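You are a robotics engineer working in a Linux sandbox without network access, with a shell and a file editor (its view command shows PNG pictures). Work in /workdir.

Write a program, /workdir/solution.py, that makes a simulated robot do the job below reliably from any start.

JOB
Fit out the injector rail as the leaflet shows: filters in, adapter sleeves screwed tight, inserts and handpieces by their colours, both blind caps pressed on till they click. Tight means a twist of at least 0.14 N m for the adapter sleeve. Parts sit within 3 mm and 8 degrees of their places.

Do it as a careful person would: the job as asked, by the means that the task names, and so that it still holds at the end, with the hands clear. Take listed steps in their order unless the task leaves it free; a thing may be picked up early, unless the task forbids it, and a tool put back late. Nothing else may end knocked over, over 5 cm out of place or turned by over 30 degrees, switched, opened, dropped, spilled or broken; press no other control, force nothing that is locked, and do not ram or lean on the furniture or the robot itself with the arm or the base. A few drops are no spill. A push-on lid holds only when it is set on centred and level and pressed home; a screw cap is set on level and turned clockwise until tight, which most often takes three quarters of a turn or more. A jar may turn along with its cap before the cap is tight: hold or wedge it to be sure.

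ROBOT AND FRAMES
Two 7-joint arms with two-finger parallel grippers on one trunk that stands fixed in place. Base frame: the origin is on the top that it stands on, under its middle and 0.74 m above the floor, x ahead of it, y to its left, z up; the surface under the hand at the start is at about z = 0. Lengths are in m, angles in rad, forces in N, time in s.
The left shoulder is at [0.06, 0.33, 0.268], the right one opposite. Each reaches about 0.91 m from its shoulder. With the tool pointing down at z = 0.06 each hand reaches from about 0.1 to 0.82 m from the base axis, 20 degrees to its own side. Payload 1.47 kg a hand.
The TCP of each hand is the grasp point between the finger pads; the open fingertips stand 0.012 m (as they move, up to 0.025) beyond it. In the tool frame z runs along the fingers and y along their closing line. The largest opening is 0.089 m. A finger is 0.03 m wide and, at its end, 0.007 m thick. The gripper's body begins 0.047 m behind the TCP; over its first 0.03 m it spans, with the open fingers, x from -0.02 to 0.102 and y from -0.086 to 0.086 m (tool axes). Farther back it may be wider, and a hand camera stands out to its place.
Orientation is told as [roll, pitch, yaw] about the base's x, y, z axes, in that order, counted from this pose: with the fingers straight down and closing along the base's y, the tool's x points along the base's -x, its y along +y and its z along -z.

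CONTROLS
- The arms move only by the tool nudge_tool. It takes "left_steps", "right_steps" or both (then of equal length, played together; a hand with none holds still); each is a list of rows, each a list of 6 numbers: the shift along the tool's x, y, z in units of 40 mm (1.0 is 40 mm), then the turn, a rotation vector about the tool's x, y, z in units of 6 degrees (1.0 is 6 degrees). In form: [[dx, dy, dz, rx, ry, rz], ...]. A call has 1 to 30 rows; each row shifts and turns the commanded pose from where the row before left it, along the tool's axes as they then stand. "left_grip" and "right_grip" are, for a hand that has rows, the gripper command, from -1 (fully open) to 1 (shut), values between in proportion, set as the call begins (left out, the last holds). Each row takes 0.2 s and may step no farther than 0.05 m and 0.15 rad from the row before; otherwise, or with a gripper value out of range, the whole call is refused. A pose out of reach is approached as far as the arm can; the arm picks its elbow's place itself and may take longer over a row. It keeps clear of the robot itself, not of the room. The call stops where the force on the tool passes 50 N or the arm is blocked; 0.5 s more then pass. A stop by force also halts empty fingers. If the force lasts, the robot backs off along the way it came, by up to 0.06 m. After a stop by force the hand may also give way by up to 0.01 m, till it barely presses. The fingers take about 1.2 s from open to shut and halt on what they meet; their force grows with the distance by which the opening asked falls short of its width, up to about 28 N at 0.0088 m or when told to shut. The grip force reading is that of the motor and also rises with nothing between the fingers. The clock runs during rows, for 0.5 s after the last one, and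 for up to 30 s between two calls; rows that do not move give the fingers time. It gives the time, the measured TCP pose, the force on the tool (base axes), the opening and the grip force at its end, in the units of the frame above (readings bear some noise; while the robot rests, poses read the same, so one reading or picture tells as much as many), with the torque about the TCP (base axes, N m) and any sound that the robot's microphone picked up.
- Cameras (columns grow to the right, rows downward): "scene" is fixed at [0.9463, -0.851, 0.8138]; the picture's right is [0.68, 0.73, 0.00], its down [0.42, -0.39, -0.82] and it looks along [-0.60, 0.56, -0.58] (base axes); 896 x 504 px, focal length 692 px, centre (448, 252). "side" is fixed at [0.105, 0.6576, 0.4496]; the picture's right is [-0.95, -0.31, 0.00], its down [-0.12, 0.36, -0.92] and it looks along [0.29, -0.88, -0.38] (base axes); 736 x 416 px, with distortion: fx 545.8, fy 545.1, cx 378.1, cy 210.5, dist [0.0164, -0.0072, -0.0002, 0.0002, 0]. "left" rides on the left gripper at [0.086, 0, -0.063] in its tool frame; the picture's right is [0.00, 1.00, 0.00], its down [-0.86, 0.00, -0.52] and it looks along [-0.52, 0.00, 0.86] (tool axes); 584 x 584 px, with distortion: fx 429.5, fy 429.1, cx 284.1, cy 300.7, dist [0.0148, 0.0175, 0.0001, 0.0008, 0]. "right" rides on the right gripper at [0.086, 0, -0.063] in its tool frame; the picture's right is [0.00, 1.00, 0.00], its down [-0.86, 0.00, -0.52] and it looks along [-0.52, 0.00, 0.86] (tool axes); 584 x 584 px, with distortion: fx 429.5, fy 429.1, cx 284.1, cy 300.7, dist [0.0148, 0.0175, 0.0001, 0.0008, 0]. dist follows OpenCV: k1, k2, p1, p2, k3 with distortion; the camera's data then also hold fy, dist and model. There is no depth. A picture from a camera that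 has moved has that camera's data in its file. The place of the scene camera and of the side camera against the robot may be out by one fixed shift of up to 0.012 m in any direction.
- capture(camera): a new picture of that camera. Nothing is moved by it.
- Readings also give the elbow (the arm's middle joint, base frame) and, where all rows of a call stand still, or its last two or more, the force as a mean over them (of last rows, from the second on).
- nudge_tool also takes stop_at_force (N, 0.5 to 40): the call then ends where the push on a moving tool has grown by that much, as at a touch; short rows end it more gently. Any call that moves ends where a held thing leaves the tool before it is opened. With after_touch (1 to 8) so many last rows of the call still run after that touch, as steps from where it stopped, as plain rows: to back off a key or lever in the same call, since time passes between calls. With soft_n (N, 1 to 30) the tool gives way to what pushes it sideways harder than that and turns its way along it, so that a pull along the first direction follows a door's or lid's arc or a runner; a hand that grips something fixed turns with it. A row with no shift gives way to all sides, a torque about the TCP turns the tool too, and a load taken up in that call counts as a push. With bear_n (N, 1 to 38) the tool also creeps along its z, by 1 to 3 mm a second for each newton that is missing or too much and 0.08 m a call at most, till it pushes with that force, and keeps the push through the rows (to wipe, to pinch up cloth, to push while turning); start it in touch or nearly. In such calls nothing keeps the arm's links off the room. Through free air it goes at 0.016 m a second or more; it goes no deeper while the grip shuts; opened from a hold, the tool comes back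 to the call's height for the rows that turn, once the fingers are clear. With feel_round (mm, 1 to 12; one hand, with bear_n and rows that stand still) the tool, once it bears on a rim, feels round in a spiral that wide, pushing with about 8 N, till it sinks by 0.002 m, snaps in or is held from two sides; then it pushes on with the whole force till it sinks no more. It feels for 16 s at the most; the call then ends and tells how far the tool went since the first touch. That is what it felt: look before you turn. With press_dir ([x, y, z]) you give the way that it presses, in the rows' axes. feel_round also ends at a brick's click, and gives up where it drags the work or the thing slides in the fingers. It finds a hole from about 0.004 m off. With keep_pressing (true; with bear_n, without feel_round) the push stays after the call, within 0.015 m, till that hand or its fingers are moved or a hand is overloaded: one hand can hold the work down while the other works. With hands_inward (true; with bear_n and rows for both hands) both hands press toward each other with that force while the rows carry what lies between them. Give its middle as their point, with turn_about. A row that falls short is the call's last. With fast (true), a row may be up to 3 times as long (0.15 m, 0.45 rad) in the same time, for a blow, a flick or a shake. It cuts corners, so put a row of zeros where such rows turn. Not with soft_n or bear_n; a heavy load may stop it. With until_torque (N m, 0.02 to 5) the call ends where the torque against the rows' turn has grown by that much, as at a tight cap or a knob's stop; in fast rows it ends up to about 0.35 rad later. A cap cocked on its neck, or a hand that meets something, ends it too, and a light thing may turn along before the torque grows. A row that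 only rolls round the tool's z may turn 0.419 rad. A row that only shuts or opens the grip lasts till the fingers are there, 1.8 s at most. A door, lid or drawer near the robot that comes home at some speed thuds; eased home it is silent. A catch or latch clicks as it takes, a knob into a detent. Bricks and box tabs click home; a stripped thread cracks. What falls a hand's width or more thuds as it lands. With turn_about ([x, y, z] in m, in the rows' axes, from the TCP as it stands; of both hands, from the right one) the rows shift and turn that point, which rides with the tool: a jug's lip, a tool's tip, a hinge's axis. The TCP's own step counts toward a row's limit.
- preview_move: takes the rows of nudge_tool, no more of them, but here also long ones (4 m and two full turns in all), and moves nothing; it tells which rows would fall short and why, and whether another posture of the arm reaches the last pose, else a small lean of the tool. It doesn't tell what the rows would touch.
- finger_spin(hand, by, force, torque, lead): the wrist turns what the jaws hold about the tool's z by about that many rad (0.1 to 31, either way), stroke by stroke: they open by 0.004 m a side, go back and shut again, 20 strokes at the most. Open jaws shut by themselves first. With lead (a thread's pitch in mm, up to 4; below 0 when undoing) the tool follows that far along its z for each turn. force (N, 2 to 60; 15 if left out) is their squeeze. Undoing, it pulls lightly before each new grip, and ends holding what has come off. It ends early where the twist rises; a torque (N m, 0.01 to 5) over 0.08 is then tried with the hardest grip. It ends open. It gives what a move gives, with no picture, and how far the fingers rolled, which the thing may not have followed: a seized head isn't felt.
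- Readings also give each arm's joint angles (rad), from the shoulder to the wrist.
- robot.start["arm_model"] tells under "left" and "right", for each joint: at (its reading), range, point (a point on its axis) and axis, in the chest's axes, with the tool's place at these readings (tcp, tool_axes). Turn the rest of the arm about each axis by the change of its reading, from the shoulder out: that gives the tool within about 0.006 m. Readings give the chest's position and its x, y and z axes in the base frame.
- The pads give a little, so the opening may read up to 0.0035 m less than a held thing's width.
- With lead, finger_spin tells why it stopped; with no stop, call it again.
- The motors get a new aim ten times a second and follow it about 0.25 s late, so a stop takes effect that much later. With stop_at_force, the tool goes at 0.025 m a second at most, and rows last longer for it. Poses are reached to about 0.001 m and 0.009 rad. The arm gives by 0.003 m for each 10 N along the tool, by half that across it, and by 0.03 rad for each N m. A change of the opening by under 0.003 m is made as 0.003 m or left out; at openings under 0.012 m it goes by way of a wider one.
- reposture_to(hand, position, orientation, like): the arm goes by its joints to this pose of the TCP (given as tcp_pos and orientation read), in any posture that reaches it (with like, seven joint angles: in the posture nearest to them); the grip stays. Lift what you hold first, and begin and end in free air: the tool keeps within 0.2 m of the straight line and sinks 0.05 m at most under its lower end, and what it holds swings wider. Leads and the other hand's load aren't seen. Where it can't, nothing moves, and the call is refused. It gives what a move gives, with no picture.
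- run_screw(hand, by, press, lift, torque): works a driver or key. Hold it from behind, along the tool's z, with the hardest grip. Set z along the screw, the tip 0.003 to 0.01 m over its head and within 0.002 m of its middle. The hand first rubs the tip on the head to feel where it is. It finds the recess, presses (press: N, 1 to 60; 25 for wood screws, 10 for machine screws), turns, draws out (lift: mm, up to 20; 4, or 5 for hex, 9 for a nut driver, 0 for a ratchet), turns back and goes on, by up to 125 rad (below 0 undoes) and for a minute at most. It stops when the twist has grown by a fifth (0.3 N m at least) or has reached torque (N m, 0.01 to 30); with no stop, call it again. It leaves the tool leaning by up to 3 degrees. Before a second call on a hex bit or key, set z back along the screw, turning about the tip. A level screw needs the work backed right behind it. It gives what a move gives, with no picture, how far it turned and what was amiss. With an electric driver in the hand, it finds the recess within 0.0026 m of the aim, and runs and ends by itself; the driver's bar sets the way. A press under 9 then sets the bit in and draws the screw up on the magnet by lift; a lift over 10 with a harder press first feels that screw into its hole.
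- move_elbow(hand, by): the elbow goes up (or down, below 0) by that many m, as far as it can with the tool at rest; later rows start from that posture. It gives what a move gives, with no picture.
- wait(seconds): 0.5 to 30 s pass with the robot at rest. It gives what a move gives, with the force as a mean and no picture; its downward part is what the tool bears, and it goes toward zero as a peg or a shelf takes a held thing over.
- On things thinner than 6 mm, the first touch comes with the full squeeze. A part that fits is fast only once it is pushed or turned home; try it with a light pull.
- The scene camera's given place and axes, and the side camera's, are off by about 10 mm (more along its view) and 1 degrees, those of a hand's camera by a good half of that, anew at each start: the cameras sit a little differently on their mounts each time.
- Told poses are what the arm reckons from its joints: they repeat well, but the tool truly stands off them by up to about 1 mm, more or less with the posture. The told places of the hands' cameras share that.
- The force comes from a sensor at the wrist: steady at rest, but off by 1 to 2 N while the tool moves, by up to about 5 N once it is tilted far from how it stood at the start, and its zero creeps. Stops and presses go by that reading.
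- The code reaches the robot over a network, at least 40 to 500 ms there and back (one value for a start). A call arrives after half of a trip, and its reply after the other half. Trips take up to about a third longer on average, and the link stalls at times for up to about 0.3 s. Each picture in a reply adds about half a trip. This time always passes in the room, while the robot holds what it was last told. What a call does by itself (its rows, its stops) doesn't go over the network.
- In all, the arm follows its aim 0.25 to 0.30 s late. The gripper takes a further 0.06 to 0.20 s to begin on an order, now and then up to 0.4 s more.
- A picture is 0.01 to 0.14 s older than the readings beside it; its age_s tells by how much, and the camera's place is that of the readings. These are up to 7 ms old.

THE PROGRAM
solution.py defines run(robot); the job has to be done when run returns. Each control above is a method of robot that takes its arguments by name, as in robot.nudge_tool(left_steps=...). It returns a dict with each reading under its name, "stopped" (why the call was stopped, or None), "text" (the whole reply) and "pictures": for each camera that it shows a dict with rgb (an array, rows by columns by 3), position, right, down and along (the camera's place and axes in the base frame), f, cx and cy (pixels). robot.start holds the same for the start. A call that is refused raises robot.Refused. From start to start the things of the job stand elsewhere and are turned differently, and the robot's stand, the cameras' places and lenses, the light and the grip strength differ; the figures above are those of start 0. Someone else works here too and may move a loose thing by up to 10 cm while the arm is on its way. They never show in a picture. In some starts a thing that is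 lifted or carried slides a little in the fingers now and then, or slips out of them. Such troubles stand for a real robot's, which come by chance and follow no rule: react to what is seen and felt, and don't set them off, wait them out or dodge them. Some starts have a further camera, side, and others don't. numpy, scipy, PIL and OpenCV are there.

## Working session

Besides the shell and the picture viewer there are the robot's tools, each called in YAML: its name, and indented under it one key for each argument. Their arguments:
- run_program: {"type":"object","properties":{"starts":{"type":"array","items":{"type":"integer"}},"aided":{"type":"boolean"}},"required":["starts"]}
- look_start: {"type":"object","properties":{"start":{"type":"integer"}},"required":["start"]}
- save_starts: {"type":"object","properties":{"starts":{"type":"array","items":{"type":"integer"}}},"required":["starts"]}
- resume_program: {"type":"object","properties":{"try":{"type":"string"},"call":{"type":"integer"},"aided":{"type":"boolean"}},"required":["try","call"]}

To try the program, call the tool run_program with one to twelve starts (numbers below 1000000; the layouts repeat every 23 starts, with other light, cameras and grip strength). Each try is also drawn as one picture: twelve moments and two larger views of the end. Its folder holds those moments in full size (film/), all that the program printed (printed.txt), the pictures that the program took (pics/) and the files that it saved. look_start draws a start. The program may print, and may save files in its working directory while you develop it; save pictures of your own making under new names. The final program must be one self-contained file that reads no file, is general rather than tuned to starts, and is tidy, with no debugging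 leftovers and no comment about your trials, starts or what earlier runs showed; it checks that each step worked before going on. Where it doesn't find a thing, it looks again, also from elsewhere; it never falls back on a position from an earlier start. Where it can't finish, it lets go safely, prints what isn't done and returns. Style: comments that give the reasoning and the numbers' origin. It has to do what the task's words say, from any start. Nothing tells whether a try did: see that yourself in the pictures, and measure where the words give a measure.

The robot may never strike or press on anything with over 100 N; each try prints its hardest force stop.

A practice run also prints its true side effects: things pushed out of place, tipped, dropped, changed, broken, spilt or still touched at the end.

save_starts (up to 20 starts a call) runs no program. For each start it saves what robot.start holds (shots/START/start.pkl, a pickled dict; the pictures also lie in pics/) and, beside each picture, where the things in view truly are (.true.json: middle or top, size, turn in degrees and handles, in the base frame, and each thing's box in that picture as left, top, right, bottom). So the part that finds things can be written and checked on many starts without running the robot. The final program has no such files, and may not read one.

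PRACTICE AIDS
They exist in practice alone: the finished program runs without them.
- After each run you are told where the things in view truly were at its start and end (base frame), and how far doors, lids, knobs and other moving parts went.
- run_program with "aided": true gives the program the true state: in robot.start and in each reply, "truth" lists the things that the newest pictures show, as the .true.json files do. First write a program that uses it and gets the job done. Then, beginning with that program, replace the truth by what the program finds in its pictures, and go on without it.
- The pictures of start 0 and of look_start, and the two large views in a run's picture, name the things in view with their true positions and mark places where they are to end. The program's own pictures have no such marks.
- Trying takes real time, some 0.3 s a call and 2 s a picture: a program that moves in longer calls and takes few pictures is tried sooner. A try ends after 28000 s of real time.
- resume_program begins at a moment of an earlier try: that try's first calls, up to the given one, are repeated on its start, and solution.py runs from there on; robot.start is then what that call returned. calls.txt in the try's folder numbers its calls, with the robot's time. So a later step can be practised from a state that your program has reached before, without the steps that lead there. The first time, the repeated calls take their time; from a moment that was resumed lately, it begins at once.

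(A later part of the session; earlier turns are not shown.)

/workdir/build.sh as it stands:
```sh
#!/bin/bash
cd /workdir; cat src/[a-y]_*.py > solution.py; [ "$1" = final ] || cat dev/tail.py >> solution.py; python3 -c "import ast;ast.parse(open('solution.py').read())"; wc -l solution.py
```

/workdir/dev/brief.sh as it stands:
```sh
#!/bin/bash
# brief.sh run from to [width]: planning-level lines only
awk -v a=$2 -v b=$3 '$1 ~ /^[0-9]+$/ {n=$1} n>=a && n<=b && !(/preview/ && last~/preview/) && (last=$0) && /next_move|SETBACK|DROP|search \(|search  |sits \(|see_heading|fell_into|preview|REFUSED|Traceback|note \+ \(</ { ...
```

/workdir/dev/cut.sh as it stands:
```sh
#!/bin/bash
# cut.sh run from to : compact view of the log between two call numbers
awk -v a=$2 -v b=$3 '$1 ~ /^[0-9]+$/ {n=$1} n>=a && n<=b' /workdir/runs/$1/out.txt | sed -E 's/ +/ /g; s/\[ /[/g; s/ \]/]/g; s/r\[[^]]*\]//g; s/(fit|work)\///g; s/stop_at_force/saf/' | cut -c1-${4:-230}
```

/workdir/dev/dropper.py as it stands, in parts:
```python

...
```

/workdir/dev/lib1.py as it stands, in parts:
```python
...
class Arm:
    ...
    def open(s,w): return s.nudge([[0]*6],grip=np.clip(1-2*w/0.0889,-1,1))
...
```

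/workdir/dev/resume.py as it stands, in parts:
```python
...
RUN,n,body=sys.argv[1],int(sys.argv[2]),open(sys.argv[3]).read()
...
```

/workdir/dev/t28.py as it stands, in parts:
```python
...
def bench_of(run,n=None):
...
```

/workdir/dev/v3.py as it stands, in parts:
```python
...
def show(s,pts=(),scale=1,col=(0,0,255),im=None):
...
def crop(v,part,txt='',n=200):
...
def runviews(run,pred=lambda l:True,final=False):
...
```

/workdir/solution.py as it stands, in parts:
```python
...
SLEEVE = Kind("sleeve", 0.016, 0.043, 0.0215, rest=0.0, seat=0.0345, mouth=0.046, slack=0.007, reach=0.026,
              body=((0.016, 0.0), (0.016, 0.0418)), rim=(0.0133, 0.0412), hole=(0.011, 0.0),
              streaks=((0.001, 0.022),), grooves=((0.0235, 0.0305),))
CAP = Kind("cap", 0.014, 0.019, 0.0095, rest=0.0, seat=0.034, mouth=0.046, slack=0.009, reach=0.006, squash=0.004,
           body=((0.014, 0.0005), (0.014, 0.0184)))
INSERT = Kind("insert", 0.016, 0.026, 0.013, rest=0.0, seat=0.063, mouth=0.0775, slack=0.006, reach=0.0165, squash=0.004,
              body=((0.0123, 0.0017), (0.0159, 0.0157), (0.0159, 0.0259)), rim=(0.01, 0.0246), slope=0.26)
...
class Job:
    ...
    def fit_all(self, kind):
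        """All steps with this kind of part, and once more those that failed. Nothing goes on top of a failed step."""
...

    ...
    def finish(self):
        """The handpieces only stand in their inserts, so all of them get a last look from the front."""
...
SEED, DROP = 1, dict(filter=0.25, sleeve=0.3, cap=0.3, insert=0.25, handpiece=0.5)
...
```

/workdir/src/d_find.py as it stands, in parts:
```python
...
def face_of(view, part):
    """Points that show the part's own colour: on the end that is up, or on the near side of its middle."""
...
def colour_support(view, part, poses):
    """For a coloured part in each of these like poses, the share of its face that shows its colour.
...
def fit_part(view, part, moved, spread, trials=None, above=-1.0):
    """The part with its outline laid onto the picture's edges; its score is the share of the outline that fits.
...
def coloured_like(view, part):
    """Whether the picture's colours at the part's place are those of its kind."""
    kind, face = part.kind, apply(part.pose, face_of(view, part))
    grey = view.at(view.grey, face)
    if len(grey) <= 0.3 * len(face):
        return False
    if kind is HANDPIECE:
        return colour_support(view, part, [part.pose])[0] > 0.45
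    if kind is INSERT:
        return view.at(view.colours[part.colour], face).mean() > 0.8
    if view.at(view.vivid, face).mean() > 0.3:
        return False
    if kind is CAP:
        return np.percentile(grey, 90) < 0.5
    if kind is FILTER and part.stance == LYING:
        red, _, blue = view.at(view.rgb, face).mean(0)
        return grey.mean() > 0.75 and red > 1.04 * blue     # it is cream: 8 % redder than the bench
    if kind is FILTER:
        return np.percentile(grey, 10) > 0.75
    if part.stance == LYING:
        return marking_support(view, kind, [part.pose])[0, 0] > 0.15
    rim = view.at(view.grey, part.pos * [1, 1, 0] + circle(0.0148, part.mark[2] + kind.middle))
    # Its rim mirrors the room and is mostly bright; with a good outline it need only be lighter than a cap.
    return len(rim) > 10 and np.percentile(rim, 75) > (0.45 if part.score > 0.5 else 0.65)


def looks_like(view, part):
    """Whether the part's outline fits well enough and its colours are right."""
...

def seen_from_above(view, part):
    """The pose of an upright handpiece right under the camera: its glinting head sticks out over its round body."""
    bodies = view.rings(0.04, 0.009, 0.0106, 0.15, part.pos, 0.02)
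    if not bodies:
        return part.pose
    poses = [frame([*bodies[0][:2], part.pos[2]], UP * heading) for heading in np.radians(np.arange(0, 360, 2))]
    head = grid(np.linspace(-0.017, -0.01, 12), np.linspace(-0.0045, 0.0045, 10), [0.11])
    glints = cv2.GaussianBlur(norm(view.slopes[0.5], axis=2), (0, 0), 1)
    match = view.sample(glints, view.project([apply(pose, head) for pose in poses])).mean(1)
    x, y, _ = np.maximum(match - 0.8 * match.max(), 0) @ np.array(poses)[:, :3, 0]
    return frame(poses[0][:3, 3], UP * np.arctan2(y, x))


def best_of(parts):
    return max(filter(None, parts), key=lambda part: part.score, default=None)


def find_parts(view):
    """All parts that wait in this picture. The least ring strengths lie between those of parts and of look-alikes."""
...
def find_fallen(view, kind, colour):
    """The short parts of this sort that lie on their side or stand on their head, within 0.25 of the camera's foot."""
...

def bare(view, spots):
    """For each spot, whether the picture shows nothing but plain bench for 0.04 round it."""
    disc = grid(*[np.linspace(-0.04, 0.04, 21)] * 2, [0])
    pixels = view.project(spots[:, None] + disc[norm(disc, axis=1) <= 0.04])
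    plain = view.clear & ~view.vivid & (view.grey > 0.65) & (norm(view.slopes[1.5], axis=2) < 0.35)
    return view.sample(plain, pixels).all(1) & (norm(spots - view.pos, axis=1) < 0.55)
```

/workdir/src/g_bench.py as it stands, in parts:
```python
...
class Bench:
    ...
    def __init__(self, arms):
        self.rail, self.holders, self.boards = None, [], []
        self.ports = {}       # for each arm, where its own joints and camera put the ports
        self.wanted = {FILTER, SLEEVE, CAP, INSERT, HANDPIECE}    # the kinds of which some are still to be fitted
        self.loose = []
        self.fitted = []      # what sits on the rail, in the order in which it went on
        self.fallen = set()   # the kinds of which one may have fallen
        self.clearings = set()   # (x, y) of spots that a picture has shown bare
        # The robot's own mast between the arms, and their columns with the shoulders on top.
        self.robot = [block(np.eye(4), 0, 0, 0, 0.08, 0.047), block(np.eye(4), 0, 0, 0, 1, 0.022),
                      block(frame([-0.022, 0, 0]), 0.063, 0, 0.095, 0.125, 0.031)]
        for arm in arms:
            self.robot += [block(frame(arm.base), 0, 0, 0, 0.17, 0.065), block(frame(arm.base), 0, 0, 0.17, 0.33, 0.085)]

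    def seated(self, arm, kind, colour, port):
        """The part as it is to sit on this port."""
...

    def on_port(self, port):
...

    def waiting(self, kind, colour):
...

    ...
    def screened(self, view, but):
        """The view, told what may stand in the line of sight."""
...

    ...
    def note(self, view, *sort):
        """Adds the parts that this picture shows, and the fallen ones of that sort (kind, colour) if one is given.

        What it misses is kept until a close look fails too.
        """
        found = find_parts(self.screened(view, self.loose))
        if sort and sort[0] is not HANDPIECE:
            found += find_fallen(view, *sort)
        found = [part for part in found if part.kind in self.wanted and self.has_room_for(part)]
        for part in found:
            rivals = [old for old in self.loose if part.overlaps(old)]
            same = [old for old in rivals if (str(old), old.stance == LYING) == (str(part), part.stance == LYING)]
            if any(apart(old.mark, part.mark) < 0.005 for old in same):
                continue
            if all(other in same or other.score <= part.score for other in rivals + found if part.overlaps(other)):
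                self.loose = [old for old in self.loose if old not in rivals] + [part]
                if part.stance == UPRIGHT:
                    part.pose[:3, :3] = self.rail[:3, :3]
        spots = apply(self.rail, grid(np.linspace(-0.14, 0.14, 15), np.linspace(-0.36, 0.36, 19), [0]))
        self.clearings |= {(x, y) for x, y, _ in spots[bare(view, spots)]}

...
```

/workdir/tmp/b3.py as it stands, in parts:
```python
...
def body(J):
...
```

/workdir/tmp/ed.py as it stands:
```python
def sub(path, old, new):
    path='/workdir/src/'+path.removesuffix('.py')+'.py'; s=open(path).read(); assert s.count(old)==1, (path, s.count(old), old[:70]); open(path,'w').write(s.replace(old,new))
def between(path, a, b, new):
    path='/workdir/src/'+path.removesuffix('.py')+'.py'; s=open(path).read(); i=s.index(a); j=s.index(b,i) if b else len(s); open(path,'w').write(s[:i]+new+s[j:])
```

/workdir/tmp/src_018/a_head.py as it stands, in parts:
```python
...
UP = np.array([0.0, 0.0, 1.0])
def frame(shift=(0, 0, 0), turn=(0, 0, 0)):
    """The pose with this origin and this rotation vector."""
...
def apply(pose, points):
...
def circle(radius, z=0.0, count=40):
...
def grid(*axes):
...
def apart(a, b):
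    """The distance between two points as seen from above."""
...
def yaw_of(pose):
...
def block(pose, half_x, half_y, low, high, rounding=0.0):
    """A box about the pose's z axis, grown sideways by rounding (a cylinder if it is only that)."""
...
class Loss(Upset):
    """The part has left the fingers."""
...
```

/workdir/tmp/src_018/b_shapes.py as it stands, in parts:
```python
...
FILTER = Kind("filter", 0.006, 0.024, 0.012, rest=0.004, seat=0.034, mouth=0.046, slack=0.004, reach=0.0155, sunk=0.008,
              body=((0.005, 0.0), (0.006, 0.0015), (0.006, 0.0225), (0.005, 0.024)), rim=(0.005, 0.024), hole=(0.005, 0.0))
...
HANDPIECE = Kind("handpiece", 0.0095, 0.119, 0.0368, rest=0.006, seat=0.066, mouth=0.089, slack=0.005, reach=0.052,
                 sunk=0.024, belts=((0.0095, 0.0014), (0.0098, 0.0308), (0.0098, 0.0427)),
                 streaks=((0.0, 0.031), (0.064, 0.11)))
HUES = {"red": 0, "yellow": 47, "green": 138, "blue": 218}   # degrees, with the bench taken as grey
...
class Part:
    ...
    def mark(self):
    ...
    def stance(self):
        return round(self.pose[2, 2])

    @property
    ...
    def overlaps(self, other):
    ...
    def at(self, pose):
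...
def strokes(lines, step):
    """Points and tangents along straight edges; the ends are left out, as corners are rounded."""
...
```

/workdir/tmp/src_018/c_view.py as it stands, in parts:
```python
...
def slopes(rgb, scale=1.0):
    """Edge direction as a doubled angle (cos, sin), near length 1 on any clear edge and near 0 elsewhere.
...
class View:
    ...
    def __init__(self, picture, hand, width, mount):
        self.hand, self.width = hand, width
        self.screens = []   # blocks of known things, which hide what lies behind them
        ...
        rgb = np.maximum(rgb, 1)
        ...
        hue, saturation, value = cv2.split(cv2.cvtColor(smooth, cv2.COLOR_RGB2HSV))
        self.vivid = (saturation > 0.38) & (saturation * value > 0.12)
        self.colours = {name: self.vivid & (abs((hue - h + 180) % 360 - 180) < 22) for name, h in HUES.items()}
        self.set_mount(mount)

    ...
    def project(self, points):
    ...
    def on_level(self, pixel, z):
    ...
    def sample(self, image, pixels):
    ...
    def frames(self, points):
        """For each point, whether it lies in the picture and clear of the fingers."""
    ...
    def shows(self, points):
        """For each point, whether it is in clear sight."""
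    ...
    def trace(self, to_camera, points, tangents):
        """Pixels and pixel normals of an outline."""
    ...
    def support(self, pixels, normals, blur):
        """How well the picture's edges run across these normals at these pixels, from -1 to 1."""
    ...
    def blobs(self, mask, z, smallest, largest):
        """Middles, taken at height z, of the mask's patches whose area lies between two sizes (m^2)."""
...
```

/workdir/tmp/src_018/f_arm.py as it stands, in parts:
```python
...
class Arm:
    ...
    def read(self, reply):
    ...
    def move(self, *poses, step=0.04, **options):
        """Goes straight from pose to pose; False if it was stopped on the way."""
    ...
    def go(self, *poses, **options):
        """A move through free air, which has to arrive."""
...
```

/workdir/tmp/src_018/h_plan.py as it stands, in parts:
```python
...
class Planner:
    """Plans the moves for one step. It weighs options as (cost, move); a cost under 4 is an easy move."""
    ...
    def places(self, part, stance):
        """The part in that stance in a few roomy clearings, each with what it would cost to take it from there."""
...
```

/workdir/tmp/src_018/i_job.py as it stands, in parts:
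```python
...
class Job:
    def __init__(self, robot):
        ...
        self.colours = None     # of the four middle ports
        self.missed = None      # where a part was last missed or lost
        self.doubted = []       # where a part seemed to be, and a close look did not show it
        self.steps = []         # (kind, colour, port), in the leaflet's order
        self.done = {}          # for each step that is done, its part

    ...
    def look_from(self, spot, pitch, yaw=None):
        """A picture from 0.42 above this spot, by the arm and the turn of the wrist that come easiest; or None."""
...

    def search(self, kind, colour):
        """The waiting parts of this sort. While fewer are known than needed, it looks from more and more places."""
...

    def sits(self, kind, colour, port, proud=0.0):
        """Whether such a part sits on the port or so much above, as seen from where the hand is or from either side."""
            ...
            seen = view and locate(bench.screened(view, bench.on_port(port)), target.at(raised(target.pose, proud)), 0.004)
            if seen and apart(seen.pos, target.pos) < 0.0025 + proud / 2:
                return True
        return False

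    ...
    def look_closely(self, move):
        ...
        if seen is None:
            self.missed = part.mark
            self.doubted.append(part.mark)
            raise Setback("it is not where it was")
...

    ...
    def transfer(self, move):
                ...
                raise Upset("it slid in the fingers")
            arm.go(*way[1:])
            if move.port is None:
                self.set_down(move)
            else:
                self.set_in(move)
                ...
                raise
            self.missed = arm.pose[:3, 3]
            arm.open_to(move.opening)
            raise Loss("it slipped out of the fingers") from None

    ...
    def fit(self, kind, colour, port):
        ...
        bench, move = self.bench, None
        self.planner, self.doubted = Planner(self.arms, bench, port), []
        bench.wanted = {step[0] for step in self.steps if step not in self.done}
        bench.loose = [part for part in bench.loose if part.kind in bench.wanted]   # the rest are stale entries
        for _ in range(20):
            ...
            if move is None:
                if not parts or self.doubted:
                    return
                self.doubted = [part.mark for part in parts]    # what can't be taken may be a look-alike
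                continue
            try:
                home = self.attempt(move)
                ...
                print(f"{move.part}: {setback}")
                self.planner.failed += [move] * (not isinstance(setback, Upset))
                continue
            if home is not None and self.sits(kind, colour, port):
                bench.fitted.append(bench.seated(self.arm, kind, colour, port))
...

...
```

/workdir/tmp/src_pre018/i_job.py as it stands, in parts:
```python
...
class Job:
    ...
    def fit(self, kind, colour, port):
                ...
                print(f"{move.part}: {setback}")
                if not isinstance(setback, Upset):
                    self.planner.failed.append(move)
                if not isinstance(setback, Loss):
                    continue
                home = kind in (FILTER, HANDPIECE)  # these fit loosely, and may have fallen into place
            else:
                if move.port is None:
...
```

```bash
cd /workdir/dev && grep -B12 "sits ( handpiece red 1) -> False" ../runs/019_start101/out.txt | sed -E 's/ +/ /g' | cut -c1-170 | grep -v "rise\|park"; cat > t51.py <<'EOF'
from t28 import *
r=sys.argv[1]; ns=list(map(int,sys.argv[2:]))
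J,B=bench_of(r)
V,G=runviews(r,lambda l:l['n'] in ns)
tiles=[]
B.fitted=[p for p in B.fitted if p.kind is not HANDPIECE]
for v in V:
    arm=[a for a in J.arms if a.side==v.l['side']][0]
    for port,c in enumerate(['red','blue','green','yellow'],1):
        p=B.seated(arm,HANDPIECE,c,port); B.screened(v,B.on_port(port))
        span=np.linspace(-.004,.004,9)
        seen=fit_part(v,p,lambda x: frame([*x,0])@p.pose,[.01,.01],grid(span,span),HANDPIECE.mouth-HANDPIECE.seat)
        print(v.n,c,f'{seen.score:.2f}',(seen.pos-p.pos)[:2].round(4),colour_support(v,seen,[seen.pose]),looks_like(v,seen))
        if port==1: tiles.append(crop(v,seen,f'{v.n} {c} {seen.score:.2f}',250))
cv2.imwrite('/workdir/tmp/m0.png',np.hstack(tiles))
EOF
```

```text
792 2001s r work/finish/look_from/bring/reposture [ 0.1866 -0.14 0.3415] w 0.0333 0.1 F [-0.2 0.1 -0.7] q7 -2.1 
793 2003s r work/finish/look_from/open_to {'right_grip': -1.0} [ 0.1868 -0.1403 0.3412] w 0.0888 0.1 F [ 0. 0. -0.7] q7 -2.1 
794 look r pose-aim [ 0.2 -0.1 -0.1] [ 1. -0. 4.]
795 look r pose-aim [ 0.2 -0.1 -0.1] [ 1. -0. 4.]
 locate (view <red handpiece [ 0.2654 -0.0497 0.066 ] 0.00 h0 t90> 0.0040) -> <red handpiece [ 0.2627 -0.051 0.066 ] 0.83 h0 t90> 0.0s
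796 2005s r sits/look_from/bring/reposture [ 0.186 -0.1301 0.3412] w 0.0888 0.0 F [ 0.3 0. -0.5] q7 -2.1 
797 look r pose-aim [-0.2 -0.1 -0.1] [ 2. -0. 4.]
 locate (view <red handpiece [ 0.2654 -0.0497 0.066 ] 0.00 h0 t90> 0.0040) -> <red handpiece [ 0.2628 -0.0509 0.066 ] 0.84 h0 t90> 0.0s
798 2008s r sits/look_from/bring/reposture [0.1862 0.0287 0.3409] w 0.0888 0.0 F [ 0.2 -0.5 -0.6] q7 -2.0 
799 look r pose-aim [ 0. -0.9 -0.5] [1. 0. 4.]
 locate (view <red handpiece [ 0.2654 -0.0497 0.066 ] 0.00 h0 t90> 0.0040) -> <red handpiece [ 0.2629 -0.05 0.066 ] 0.89 h0 t90> 0.0s
 sits ( handpiece red 1) -> False 0.4s
```

```bash
cd /workdir/dev && cat > t57.py <<'EOF'
from t28 import *
r='019_start101'; J,B=bench_of(r,3)
V,G=runviews(r,lambda l:l['n'] in (218,172,111,426))
tiles=[]
for v in V:
    B.screened(v,B.loose)
    if v.n==426:
        print([v.on_level(np.array(p)*584/400,0.125).round(3) for p in [(137,141),(187,141)]]); continue
    for p in find_fallen(v,FILTER,''):
        face=apply(p.pose,face_of(v,p)); print(v.n,p.mark,round(p.score,2),v.at(v.rgb,face).mean(0).round(2),v.sample(v.grey,v.project(p.mark*[1,1,0]+circle(0.022,count=12))).round(2))
        tiles.append(crop(v,p,f'{v.n} {p.score:.2f}',130))
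    if v.n==218: big=cv2.resize(show(v),(520,520))
tiles+=[tiles[0]*0]*(-len(tiles)%4)
t=np.hstack([np.vstack(tiles[i:i+4]) for i in range(0,len(tiles),4)])
cv2.imwrite('/workdir/tmp/m0.png',np.hstack([big,t]))
EOF
python3 t57.py
```

```text
111 [0.3527 0.0086 0.006 ] 0.49 [0.87 0.85 0.81] [0.65 0.93 1.01 1.01 1.02 1.   0.99 0.83 0.73 0.65 0.68 0.75]
172 [0.2775 0.2364 0.006 ] 0.81 [1.3  1.26 1.21] [1.06 1.06 1.06 1.03 1.01 1.04 1.04 1.02 1.02 1.03 1.05 1.06]
218 [0.3796 0.3903 0.006 ] 0.58 [1.27 1.23 1.14] [0.88 0.81 0.79 0.73 0.65 0.74 0.68 0.8  0.86 0.72 0.78 0.8 ]
218 [0.3666 0.3828 0.006 ] 0.49 [1.27 1.21 1.12] [1.29 1.36 1.17 1.14 0.56 0.4  0.47 0.63 0.65 0.7  0.76 0.76]
218 [0.3706 0.5134 0.006 ] 0.48 [1.32 1.26 1.16] [0.82 0.8  0.81 0.78 0.75 0.65 0.6  0.55 0.58 0.74 0.8  0.81]
218 [0.3699 0.4515 0.006 ] 0.57 [0.88 0.85 0.8 ] [0.81 0.81 0.79 0.75 0.72 0.61 0.61 0.59 0.57 0.72 0.78 0.8 ]
218 [0.3704 0.4515 0.006 ] 0.57 [0.95 0.92 0.85] [0.81 0.81 0.79 0.75 0.72 0.61 0.61 0.57 0.57 0.72 0.79 0.8 ]
[array([ 0.074, -0.024,  0.125]), array([0.074, 0.026, 0.125])]
```

View /workdir/tmp/m0.png

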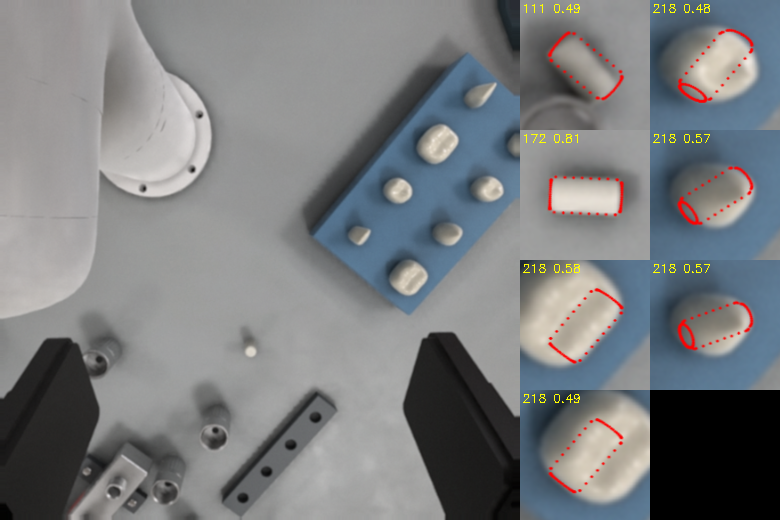

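```bash
cd /workdir/tmp && cat > e2.py <<'EOF'
from ed import *
sub('c_view','''        self.vivid = (saturation > 0.38) & (saturation * value > 0.12)
        self.colours = {name: self.vivid & (abs((hue - h + 180) % 360 - 180) < 22) for name, h in HUES.items()}
''','''        # The parts' colours are saturated to 0.4 or more, the tooth block's to 0.3, and the filters' cream to 0.12.
        self.tinted = (saturation > 0.24) & (saturation * value > 0.1)
        vivid = (saturation > 0.38) & (saturation * value > 0.12)
        self.colours = {name: vivid & (abs((hue - h + 180) % 360 - 180) < 22) for name, h in HUES.items()}
''')
import re
s=open('/workdir/src/d_find.py').read(); open('/workdir/src/d_find.py','w').write(s.replace('view.vivid','view.tinted'))
between('d_find','def seen_from_above','def best_of','''def seen_from_above(view, part):
    """The pose of an upright handpiece right under the camera: a bent one's glinting head sticks out over its body."""
    back = np.array([point for point in circle(0.0097, 0.04) if point[0] > -0.005])
    points, tangents = strokes([[(-0.003, y, 0.105), (-0.016, y, 0.105)] for y in (-0.005, 0.005)], 0.0005)
    points, tangents = np.vstack([points, back]), np.vstack([tangents, np.cross(UP, back) / 0.0097])
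    head = grid(np.linspace(-0.014, -0.003, 6), np.linspace(-0.003, 0.003, 4), [0.105])
    glints = cv2.GaussianBlur(norm(view.slopes[0.5], axis=2), (0, 0), 1)
    shifts, matches = grid(*[np.linspace(-0.005, 0.005, 21)] * 2, [0])[:, None], []
    for heading in np.radians(np.arange(0, 360, 2)):
        pose = frame(part.pos, UP * heading)
        _, normals = view.trace(view.from_base @ pose, points, tangents)
        merit = (view.support(view.project(apply(pose, points) + shifts), normals, 1.5).mean(1)
                 + 0.5 * view.sample(glints, view.project(apply(pose, head) + shifts)).mean(1))
        matches.append((merit.max(), frame(shifts[merit.argmax(), 0]) @ pose))
    return max(matches, key=lambda match: match[0])[1]


''')
sub('d_find','''def bare(view, spots):
    """For each spot, whether the picture shows nothing but plain bench for 0.04 round it."""
    disc = grid(*[np.linspace(-0.04, 0.04, 21)] * 2, [0])
    pixels = view.project(spots[:, None] + disc[norm(disc, axis=1) <= 0.04])
''','''def bare(view, spots, radius):
    """For each spot, whether the picture shows nothing but plain bench that far round it."""
    disc = grid(*[np.linspace(-radius, radius, 21)] * 2, [0])
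    pixels = view.project(spots[:, None] + disc[norm(disc, axis=1) <= radius])
''')
sub('b_shapes','''        return round(self.pose[2, 2])
''','''        return int(self.pose[2, 2] / 0.95)
''')
sub('g_bench','''block(frame([-0.022, 0, 0]), 0.063, 0, 0.095, 0.125, 0.031)]''','''block(frame([-0.022, 0, 0]), 0.063, 0, 0.095, 0.125, 0.031),
                      block(frame([0.04, 0, 0]), 0.031, 0.023, 0.095, 0.125, 0.005)]''')
sub('g_bench','''        What it misses is kept until a close look fails too.
        """
''','''        What it misses is kept, unless bare bench shows in its place.
        """
        self.loose = [part for part in self.loose if not bare(view, part.mark[None], 0.025)[0]]
''')
sub('g_bench','spots[bare(view, spots)]','spots[bare(view, spots, 0.04)]')
sub('i_job','''        self.missed = None      # where a part was last missed or lost
        self.doubted = []       # where a part seemed to be, and a close look did not show it
''','''        self.lookouts = []      # the spots over which a search is still to look
        self.doubted = []       # where a part seemed to be, and could not be seen or taken from close by
''')
between('i_job','    def search(self','    def sits','''    def begin_search(self, near):
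        spots = apply(self.bench.rail, grid([-0.3, -0.08, 0.12], [-0.48, -0.26, 0, 0.26, 0.48], [0]))
        self.lookouts = [near] + sorted(spots, key=lambda spot: apart(spot, near))

    def search(self, kind, colour):
        """The waiting parts of this sort. While fewer are known than needed, it looks from more and more places."""
        bench = self.bench
        needed = (sum(step[:2] == (kind, colour) for step in self.steps)
                  - sum((part.kind, part.colour) == (kind, colour) for part in bench.fitted))
        while True:
            parts = bench.waiting(kind, colour)
            sure = [part for part in parts if all(apart(part.mark, place) > 0.015 for place in self.doubted)]
            if len(sure) >= needed or not self.lookouts:
                return sure or parts
            bench.fallen.add(kind)
            view = self.look_from(self.lookouts.pop(0), 0.4, yaw_of(bench.rail))
            if view:
                bench.note(view, kind, colour)

''')
sub('i_job','''            if seen and apart(seen.pos, target.pos) < 0.0025 + proud / 2:
''','''            # A handpiece leans in the play of its insert, which shifts its band by up to 0.002.
            if seen and apart(seen.pos, target.pos) < 0.0025 + 0.002 * (kind is HANDPIECE) + proud / 2:
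''')
sub('i_job','''            self.missed = part.mark
''','''            self.begin_search(part.mark)
''')
sub('i_job','''            self.missed = arm.pose[:3, 3]
''','''            self.begin_search(arm.pose[:3, 3])
''')
sub('i_job','''            arm.go(*way[1:])
''','''            arm.go(*way[1:])
            if not arm.holding:     # the robot notices only when what leaves the fingers was held firmly
                raise Loss()
''')
sub('i_job','''        self.planner, self.doubted = Planner(self.arms, bench, port), []
''','''        self.planner, self.doubted = Planner(self.arms, bench, port), []
        self.begin_search(bench.rail[:3, 3])
''')
sub('i_job','''                if not parts or self.doubted:
                    return
                self.doubted = [part.mark for part in parts]    # what can't be taken may be a look-alike
                continue
''','''                if not self.lookouts:
                    return
                self.doubted += [part.mark for part in parts]    # what can't be taken may be a look-alike
                continue
''')
sub('i_job','''                self.planner.failed += [move] * (not isinstance(setback, Upset))
                continue
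''','''                if not isinstance(setback, Upset):
                    self.planner.failed.append(move)
                    if sum(failed.part.overlaps(move.part) for failed in self.planner.failed) > 2:
                        self.doubted.append(move.part.mark)
                continue
''')
EOF
python3 e2.py && cd ../dev && python3 t57.py && python3 t43.py filter 2>&1 | cut -c1-200
```

```text
111 [0.3527 0.0086 0.006 ] 0.49 [0.87 0.85 0.81] [0.65 0.93 1.01 1.01 1.02 1.   0.99 0.83 0.73 0.65 0.68 0.75]
172 [0.2775 0.2364 0.006 ] 0.81 [1.3  1.26 1.21] [1.06 1.06 1.06 1.03 1.01 1.04 1.04 1.02 1.02 1.03 1.05 1.06]
[array([ 0.074, -0.024,  0.125]), array([0.074, 0.026, 0.125])]
filter [0.447, 0.016, 0.006] 90 MISS217s MISS220s MISS248s
filter [0.33, 0.166, 0.006] 90 L102/2/0.6 L104/3/0.6 L102/2/0.7
filter [0.298, 0.004, 0.006] 90 MISS207s MISS215s MISS217s MISS220s MISS248s
filter [0.419, -0.177, 0.006] 90 L158/2/0.6 L152/0/0.5 L156/2/0.5
FP 0  0.6s
filter [0.45, -0.052, 0.006] 90 L83/2/0.7 L87/1/0.8 MISS223s L84/0/0.6 L87/1/0.7
filter [0.43, 0.068, 0.006] 90 L130/2/0.8 L133/0/0.5 L133/2/0.5
filter [0.35, 0.039, 0.006] 90 MISS207 L136/1/0.6 L130/1/0.6 MISS223 L129/1/0.6 L128/1/0.6
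filter [0.267, 0.082, 0.006] 90 MISS207 MISS210 L88/1/0.5 L86/1/0.8 L96/2/0.6
FP 1 229:L[ 0.32 -0.18]0.79 0.7s
```

```bash
cd /workdir/tmp && cat > e3.py <<'EOF'
from ed import *
sub('g_bench','''        self.loose = [part for part in self.loose if not bare(view, part.mark[None], 0.025)[0]]
        found = find_parts(self.screened(view, self.loose))
''','''        found = find_parts(self.screened(view, self.loose))
        self.loose = [part for part in self.loose if not bare(view, part.mark[None], 0.025)[0]]
''')
sub('d_find','''    return view.sample(plain, pixels).all(1) & (norm(spots - view.pos, axis=1) < 0.55)''','''    return view.sample(plain, pixels).all(1) & view.shows(spots) & (norm(spots - view.pos, axis=1) < 0.55)''')
EOF
python3 e3.py; cd ..; cat > dev/touch.py <<'EOF'
import re,sys,glob
for f in sys.argv[1:]:
    kind=None; out=[]; gz=None
    for l in open(f'/workdir/runs/{f}/out.txt'):
        m=re.search(r'-> Move\(\w+ <(?:\w+ )?(\w+) \[.*?p(-?\d+)r',l)
        if m: kind,p=m[1],int(m[2])
        if 'set_in/feel' in l and kind:
            z=float(re.search(r'\} \[\s*\S+\s+\S+\s+(\S+?)\s*\]',l)[1]); out.append(f'{kind[0]}{z*1e3:.1f}'+(f'/{p}' if p else ''))
    print(f,' '.join(out))
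EOF
python3 dev/touch.py $(ls runs | grep "^01[2689]")
```

```text
012_start101 
012_start102 
012_start103 
012_start104 
012_start105 
012_start106 
012_start107 
012_start114 
016_start102 f74.1 f74.1 f85.3 f73.9 f74.1 s89.0 s88.4 s88.8 c66.4 c69.1 i104.0/-18 i122.4/10 i104.5/-10 h139.1/-26 h162.1 h164.0
016_start114 f74.8 f74.2 f74.2 f74.2 s89.0 s88.9 s89.2 s95.8 s88.8 c65.7 c67.8/-10 i115.4 i113.4 i105.4/-18 i104.4/10 i116.3/-42 i117.5/-42 h158.8/-26 h139.1/-26 h141.2 h154.8/-42 h134.8/-42 h161.9/-18 h160.9/-18
018_start102 f84.6 f73.9 f74.2 f74.3 f75.3 s89.0 s88.8 s89.0 s88.9 c78.9 c69.2 c65.6 i104.7/-18 i103.5 i103.4 i103.0 h142.0/-18 h162.0 h141.9 h141.1 h141.5
018_start114 f74.7 f84.6 f74.1 f84.6 f74.1 f74.7 s89.7 s89.0 s89.1 s89.3 c69.4 c66.2 i117.0 i102.8 i105.0/-18 i104.9/10 i116.8/-42 i115.3/-42 h141.8 h141.4 h141.8 h141.9
019_start101 f74.6 f74.1 f74.2 f74.5 s96.5 s89.7 s89.2 s89.6 s89.8 c75.6 c74.7 c66.5 i115.7 i103.2 i105.1/-18 i102.5 i116.4 i102.3 h159.8/-18 h140.3/-18 h141.4 h141.2 h141.1
019_start103 f75.1 f74.4 f85.0 f74.5 f75.1 s89.3 s89.0 s88.4 s88.6 c66.5 c66.5 i104.4 i103.7/-18 i123.5 i104.7/-10 h140.5/-18 h142.3 h162.8 h162.1 h145.7
019_start104 f74.1 f74.8 f84.9 f74.4 f74.1 s89.0 s89.7 s88.5 s88.9 c75.7 c66.7 i119.1 i105.2 i113.9/-10 i106.3/-10 i102.4 i103.9 i104.7/-18 h162.1 h161.2 h141.6 h141.4 h141.9
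```

```bash
cd /workdir && cat > tmp/body.py <<'EOF'
def body(J):
    for kind in (FILTER, SLEEVE, CAP, INSERT, HANDPIECE): J.fit_all(kind)
    J.finish()
EOF
cat > dev/rdrop.sh <<'EOF'
#!/bin/bash
# rdrop.sh RUN NFITTED SEED 'dict(...)'
cd /workdir; python3 dev/resume.py $1 $2 tmp/body.py; echo "SEED, DROP = $3, $4" >> solution.py; cat dev/dropper.py >> solution.py
EOF
chmod +x dev/rdrop.sh; dev/rdrop.sh 018_start102 14 2 'dict(handpiece=1)'; sed -n '391,394p' runs/018_start102/calls.txt | cut -c1-150
```

```text
call 392
391 1065.0 s nudge_tool
392 1065.2 s capture
393 1067.8 s nudge_tool
394 1070.8 s reposture_to
```

resume_program:
  try: "018_start102"
  call: 392

```text
start 102: the program ran to its end; ended at 2179 s after 503 calls; force stops 0; side effects: wr piece red was dropped, not set down; wr piece yellow was dropped, not set down; wr piece green was dropped, not set down; wr piece blue was dropped, not set down; picture: runs/020_start102/film.png
truly, at the start (base frame, m): ceramic filter middle [0.395, 0.201, 0.016], turned -90.0 degrees; red insert middle [0.184, -0.413, 0.013], turned -79.0 degrees; red-banded handpiece middle [0.382, -0.389, 0.063], turned -180.0 degrees; ceramic filter middle [0.395, 0.157, 0.016], turned -90.0 degrees; blue insert middle [0.322, -0.325, 0.013], turned -113.0 degrees; blue-banded handpiece middle [0.382, -0.493, 0.066], turned 180.0 degrees; ceramic filter middle [0.395, 0.113, 0.016], turned -90.0 degrees; green insert middle [0.315, -0.435, 0.013], turned -87.0 degrees; green-banded handpiece middle [0.385, -0.337, 0.066], turned -180.0 degrees; ceramic filter middle [0.395, 0.069, 0.016], turned -90.0 degrees; yellow insert middle [0.251, -0.481, 0.013], turned -90.0 degrees; yellow-banded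 handpiece middle [0.382, -0.441, 0.06], turned -180.0 degrees; adapter sleeve middle [0.376, -0.022, 0.022], turned -68.0 degrees; adapter sleeve middle [0.164, 0.094, 0.022], turned -116.0 degrees; adapter sleeve middle [0.275, 0.116, 0.022], turned -56.0 degrees; adapter sleeve middle [0.333, 0.136, 0.022], turned -111.0 degrees
truly, at the end (base frame, m): ceramic filter middle [0.265, -0.23, 0.046], turned -90.0 degrees; red insert middle [0.265, -0.05, 0.076], turned -57.0 degrees; red-banded handpiece middle [0.261, -0.05, 0.122], turned 175.0 degrees; ceramic filter middle [0.265, -0.049, 0.046], turned -90.0 degrees; blue insert middle [0.265, -0.11, 0.076], turned -51.0 degrees; blue-banded handpiece middle [0.262, -0.111, 0.125], turned 178.0 degrees; ceramic filter middle [0.266, -0.11, 0.046], turned -90.0 degrees; green insert middle [0.265, -0.17, 0.076], turned -66.0 degrees; green-banded handpiece middle [0.384, -0.058, 0.06], turned -94.0 degrees; ceramic filter middle [0.265, -0.17, 0.046], turned -90.0 degrees; yellow insert middle [0.265, -0.23, 0.076], turned -89.0 degrees; yellow-banded handpiece middle [0.262, -0.231, 0.119], turned -175.0 degrees; adapter sleeve middle [0.265, -0.11, 0.056], turned -68.0 degrees; adapter sleeve middle [0.265, -0.23, 0.056], turned -76.0 degrees; adapter sleeve middle [0.265, -0.17, 0.056], turned -51.0 degrees; adapter sleeve middle [0.265, -0.05, 0.056], turned -111.0 degrees
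DROP red handpiece call 13
red handpiece: it slipped out of the fingers
red handpiece: it is not where it was
DROP blue handpiece call 124
blue handpiece: it slipped out of the fingers
DROP green handpiece call 174
green handpiece: it slipped out of the fingers
green handpiece: it slipped out of the fingers
green handpiece: it is not where it was
DROP yellow handpiece call 295
yellow handpiece: it slipped out of the fingers
yellow handpiece: the fingers met something on the way down
yellow handpiece: the left arm can't reach all of the way
yellow handpiece: the left arm did not get through: stopped in row 7 (left hand): the arm was blocked (forearm on something outside); the commanded pose is now the measured one
green handpiece: it is not where it was
Not done: the green handpiece on port 4
```

```bash
cd /workdir && sed -i 's/\/next_move|SETBACK|DROP|search \\(|search  |sits \\(|see_heading|/\/next_move|SETBACK|DROP|see_heading \\(|/; s/|fell_into|/|/' dev/brief.sh && dev/brief.sh 020_start102 170 510 230
```

```text
174 DROP green handpiece 17 [0.281 -0.180 0.220]
176 transfer SETBACK it slipped out of the fingers
187 note + (<green handpiece [0.387 -0.17095] 0.59 ~h15 t0>) - () 2.1s
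187 Move(right <green handpiece [0.387 -0.17095] 0.59 ~h15 t0> y-165p-0r-0 -> <green handpiece [0.383 -0.18095] ~h80 t0> y-100p-0r-0 w 0.019) 0.8s
201 Move(left <green handpiece [0.383 -0.18095] ~h80 t0> y80p47r-0 -> <green handpiece [0.384 -0.020 0.] h80 t90> y80p-43r0 w 0.019) 0.8s
215 transfer SETBACK it slipped out of the fingers
219 note + (<green handpiece [0.401 -0.0565] 0.69 ~h79 t0>) - () 2.0s
219 Move(left <green handpiece [0.401 -0.0565] 0.69 ~h79 t0> y79p47r0 -> <green handpiece [0.384 -0.060 0.] h80 t90> y80p-43r-0 w 0.019) 1.1s
240 see_heading ( <green handpiece [0.383 -0.059 0.] h-22 t90>) -> None 0.8s
240 Move(right <green handpiece [0.383 -0.059 0.] h-22 t90> y-52p0r0 -> <green handpiece [0.265 -0.169 0.066] h-0 t90> y-30p0r0 w 0.019) 0.7s
249 take SETBACK it is not where it was
283 next_move ( () right) -> None 0.0s
283 Move(right <yellow handpiece [0.383 -0.4406] 0.90 h-0 t90> y180p0r0 -> <yellow handpiece [0.265 -0.229 0.066] h-0 t90> y180p0r0 w 0.019) 0.1s
295 DROP yellow handpiece 10 [0.337 -0.301 0.219]
297 transfer SETBACK it slipped out of the fingers
308 note + (<yellow handpiece [0.274 -0.44095] 0.64 ~h-123 t0> <green handpiece [0.384 -0.057 0.] 0.73 h-0 t90>) - () 1.4s
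308 Move(right <yellow handpiece [0.274 -0.44095] 0.64 ~h-123 t0> y57p0r0 -> <yellow handpiece [0.283 -0.45995] ~h80 t0> y-100p0r0 w 0.019) 1.0s
323 Move(left <yellow handpiece [0.283 -0.45995] ~h80 t0> y80p52r-0 -> <yellow handpiece [0.383 -0.220 0.] h-120 t90> y-120p-38r-0 w 0.019) 0.5s
334 take SETBACK the fingers met something on the way down
334 transfer SETBACK the fingers met something on the way down
334 Move(left <yellow handpiece [0.281 -0.46095] 0.84 ~h80 t0> y-100p-35r-0 -> <yellow handpiece [0.283 -0.459 0.] h-120 t90> y60p55r-0 w 0.019) 1.2s
337 take SETBACK the left arm can't reach all of the way
337 Move(left <yellow handpiece [0.281 -0.46095] 0.84 ~h80 t0> y80p58r0 -> <yellow handpiece [0.363 -0.140 0.] h80 t90> y80p-32r-0 w 0.019) 1.2s
343 take SETBACK the left arm did not get through: stopped in row 7 (left hand): the arm was blocked (forearm on something outside); the commanded pose is now the measured one
343 transfer SETBACK the left arm did not get through: stopped in row 7 (left hand): the arm was blocked (forearm on something outside); the commanded pose is now the measured one
377 Move(right <yellow handpiece [0.281 -0.46095] 0.84 ~h80 t0> y-100p0r0 -> <yellow handpiece [0.283 -0.45995] ~h80 t0> y-100p0r0 w 0.019) 1.2s
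391 Move(right <yellow handpiece [0.283 -0.45995] ~h80 t0> y-100p-0r-0 -> <yellow handpiece [0.283 -0.45995] ~h80 t0> y-100p-0r-0 w 0.019) 1.2s
406 Move(left <yellow handpiece [0.283 -0.45995] ~h80 t0> y80p52r-0 -> <yellow handpiece [0.383 -0.220 0.] h-120 t90> y-120p-38r-0 w 0.019) 1.2s
430 see_heading ( <yellow handpiece [0.385 -0.218 0.] h136 t90>) -> None 0.7s
430 Move(right <yellow handpiece [0.385 -0.218 0.] h136 t90> y-44p0r0 -> <yellow handpiece [0.265 -0.229 0.066] h-0 t90> y180p0r0 w 0.019) 0.1s
455 see_heading ( <green handpiece [0.382 -0.057 0.] 0.73 h-24 t90>) -> None 0.7s
455 Move(right <green handpiece [0.382 -0.057 0.] 0.73 h-24 t90> y156p0r0 -> <green handpiece [0.265 -0.169 0.066] h-0 t90> y180p0r0 w 0.019) 0.7s
463 take SETBACK it is not where it was
497 next_move ( () right) -> None 0.0s
```

View /workdir/runs/020_start102/film.png

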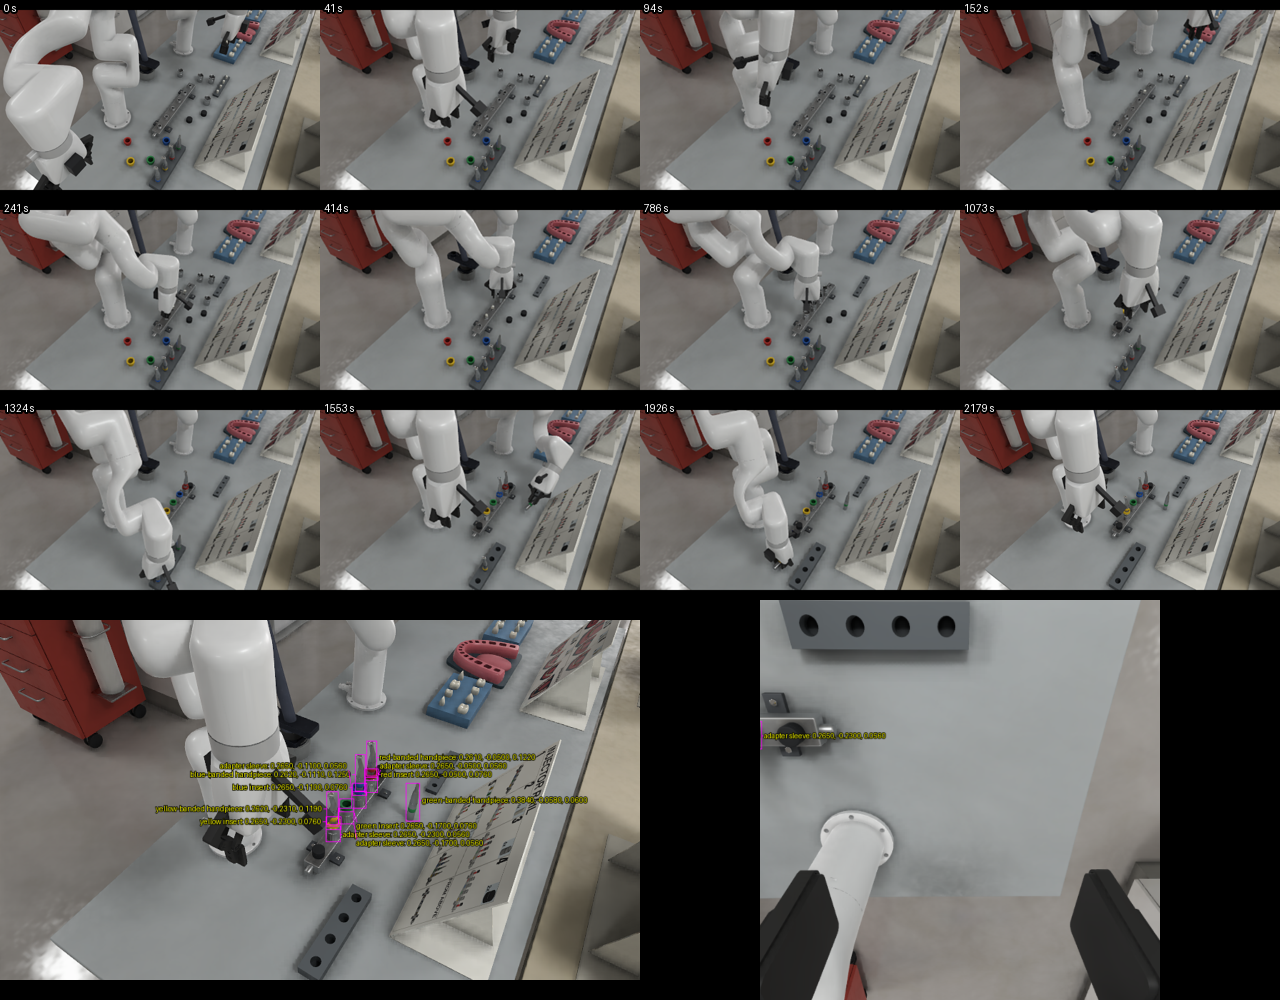

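```bash
cd /workdir && dev/cut.sh 020_start102 209 214 190; dev/cut.sh 020_start102 329 334 200 | grep -v "next_move\|search";  dev/cut.sh 020_start102 341 343 230| grep -v "next_move\|search"; cd dev; cat > t58.py <<'EOF'
from t28 import *
r='020_start102'; J,B=bench_of(r)
V,G=runviews(r,lambda l:l['n'] in (248,251,253,255,257,462,465,467))
tiles=[]
for v in V:
    B.screened(v,B.loose); p=Part(HANDPIECE,'green',frame([0.384,-0.058,0]))
    if not v.frames(p.mark): continue
    span=np.linspace(-.004,.004,9)
    seen=fit_part(v,p,lambda x: frame([*x,0])@p.pose,[.01,.01],grid(span,span))
    print(v.n,v.pos,f'{seen.score:.2f}',(seen.pos-p.pos)[:2].round(4),colour_support(v,seen,[seen.pose]),looks_like(v,seen),v.shows(p.mark[None]),len(list(v.blobs(v.colours['green'],0.043,2e-5,3.5e-4))))
    tiles.append(crop(v,seen,f'{v.n} {seen.score:.2f}',200))
cv2.imwrite('/workdir/tmp/m0.png',np.hstack(tiles))
EOF
python3 t58.py
```

```text
209 look l pose-aim [-0.2 1. -0.3] [-1. 1. -5.]
 locate (view <green handpiece [0.3838 -0.1801 0.0095] 0.00 ~h80 t0> 0.0140) -> <green handpiece [0.3831 -0.1802 0.0095] 0.83 ~h80 t0> 0.2s
210 1516s l take/feel {'saf': 4.0} [0.3894 -0.1517 0.0305] w 0.0332 0.1 F [-1.6 -0.2 -0.3] q7 -2.3 
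211 1518s l transfer/take/open_to {'left_grip': 1.0} [0.3893 -0.1515 0.0304] w 0.0176 21.1 F [-1.7 -0.3 -0.2] q7 -2.3 
 take -> way(z 0.120 mid [0.3899 -0.0692]) 2.0s
212 1519s l transfer/_go2/go [0.3895 -0.1514 0.0594] w 0.0176 20.6 F [-1.8 -0.3 -1.1] q7 -2.3 
213 1522s l transfer/_go2/go [0.3894 -0.064 0.1203] w 0.0 16.4 F [-1. -1. -0.3] q7 -1.0 stopped in row 15 (left hand): the held thing left the tool; the commanded pose is now the measured on
214 1524s l attempt/transfer/open_to {'left_grip': 1.0} [0.3895 -0.064 0.1203] w 0.0 16.8 F [-0.8 -0.8 -0.3] q7 -1.0 
329 1774s l transfer/take/open_to {'left_grip': 0.26} [0.2982 -0.3738 0.3297] w 0.0332 0.0 F [-1.8 -0.7 -0.9] q7 -0.8 
330 1777s l take/_go2/go [0.2978 -0.3757 0.0745] w 0.0332 0.0 F [-2. -0.7 -0.9] q7 -1.1 
331 look l pose-aim [-0.2 -0.7 0.2] [-1. 2. -4.]
 locate (view <yellow handpiece [0.2833 -0.4599 0.0095] 0.00 ~h80 t0> 0.0140) -> <yellow handpiece [0.2819 -0.4601 0.0095] 0.84 ~h80 t0> 0.2s
332 1782s l take/feel {'saf': 4.0} [0.2886 -0.4284 0.0377] w 0.0332 0.0 F [-1.7 -0.7 -0.8] q7 -1.1 stopped in row 19 (left hand): the arm was blocked; the commanded pose is now the measured one 
333 1783s l transfer/take/open_to {'left_grip': 0.26} [0.2902 -0.4283 0.0386] w 0.0332 0.1 F [-1.6 -0.7 -0.7] q7 -1.1 
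334 1785s l transfer/take [0.3009 -0.3731 0.0761] w 0.0332 0.0 F [-1.6 -0.9 -0.9] q7 -1.1 
 take SETBACK the fingers met something on the way down
 transfer SETBACK the fingers met something on the way down
341 1806s l transfer/take/open_to {'left_grip': 0.26} [0.2982 -0.3701 0.33] w 0.0332 0.0 F [-1.6 -0.8 -0.8] q7 -1.1 
342 1808s l take/_go2/go [0.2962 -0.3708 0.1351] w 0.0332 0.1 F [-1.5 -0.7 -0.8] q7 -1.5 stopped in row 7 (left hand): the arm was blocked (forearm on something outside); the commanded pose is now the measured one 
343 1809s l transfer/take [0.2976 -0.3782 0.1402] w 0.0332 0.1 F [-1.9 -0.8 -1.4] q7 -1.5 stopped in row 2 (left hand): the arm was blocked (forearm on something outside); the commanded pose is now the measured one 
 take SETBACK the left arm did not get through: stopped in row 7 (left hand): the arm was blocked (forearm on something outside); the commanded pose is now the measured one
 transfer SETBACK the left arm did not get through: stopped in row 7 (left hand): the arm was blocked (forearm on something outside); the commanded pose is now the measured one
248 [0.3308 0.008  0.2369] 0.44 [0.0007 0.0001] [0.4333] False [ True] 2
253 [ 0.3853 -0.06    0.4201] 0.76 [ 0.0004 -0.0002] [0.] False [ True] 2
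255 [ 0.3859 -0.1409  0.4199] 0.49 [-0.0003  0.0035] [0.] False [ True] 1
257 [0.386  0.1197 0.4193] 0.65 [0.0003 0.0014] [0.3667] False [ True] 2
462 [ 0.4602 -0.0916  0.2373] 0.49 [ 0.0001 -0.0002] [0.4333] False [ True] 2
467 [ 0.3842 -0.0582  0.4195] 0.54 [ 0.0007 -0.0002] [0.] False [ True] 2
```

View /workdir/tmp/m0.png

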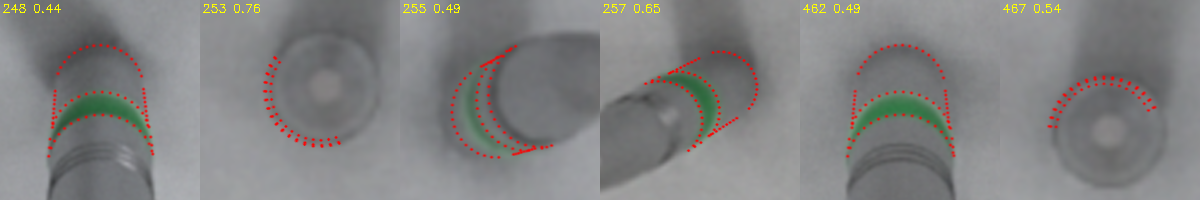

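```bash
cd /workdir && grep -n " 18\(08\|09\|06\)\.[0-9] s\| 178[23]\.[0-9] s" runs/020_start102/calls.txt; cat > solution.py <<'EOF'
def run(robot):
    d = robot.wait(seconds=0.5)
    print({k: v for k, v in d.items() if k.startswith('left')})
    robot.capture(camera='scene')
    try: robot.capture(camera='side')
    except Exception as e: print(e)
    robot.capture(camera='right')
EOF
```

```text
724:724 1782.1 s nudge_tool
725:725 1783.1 s nudge_tool
735:735 1808.8 s nudge_tool
```

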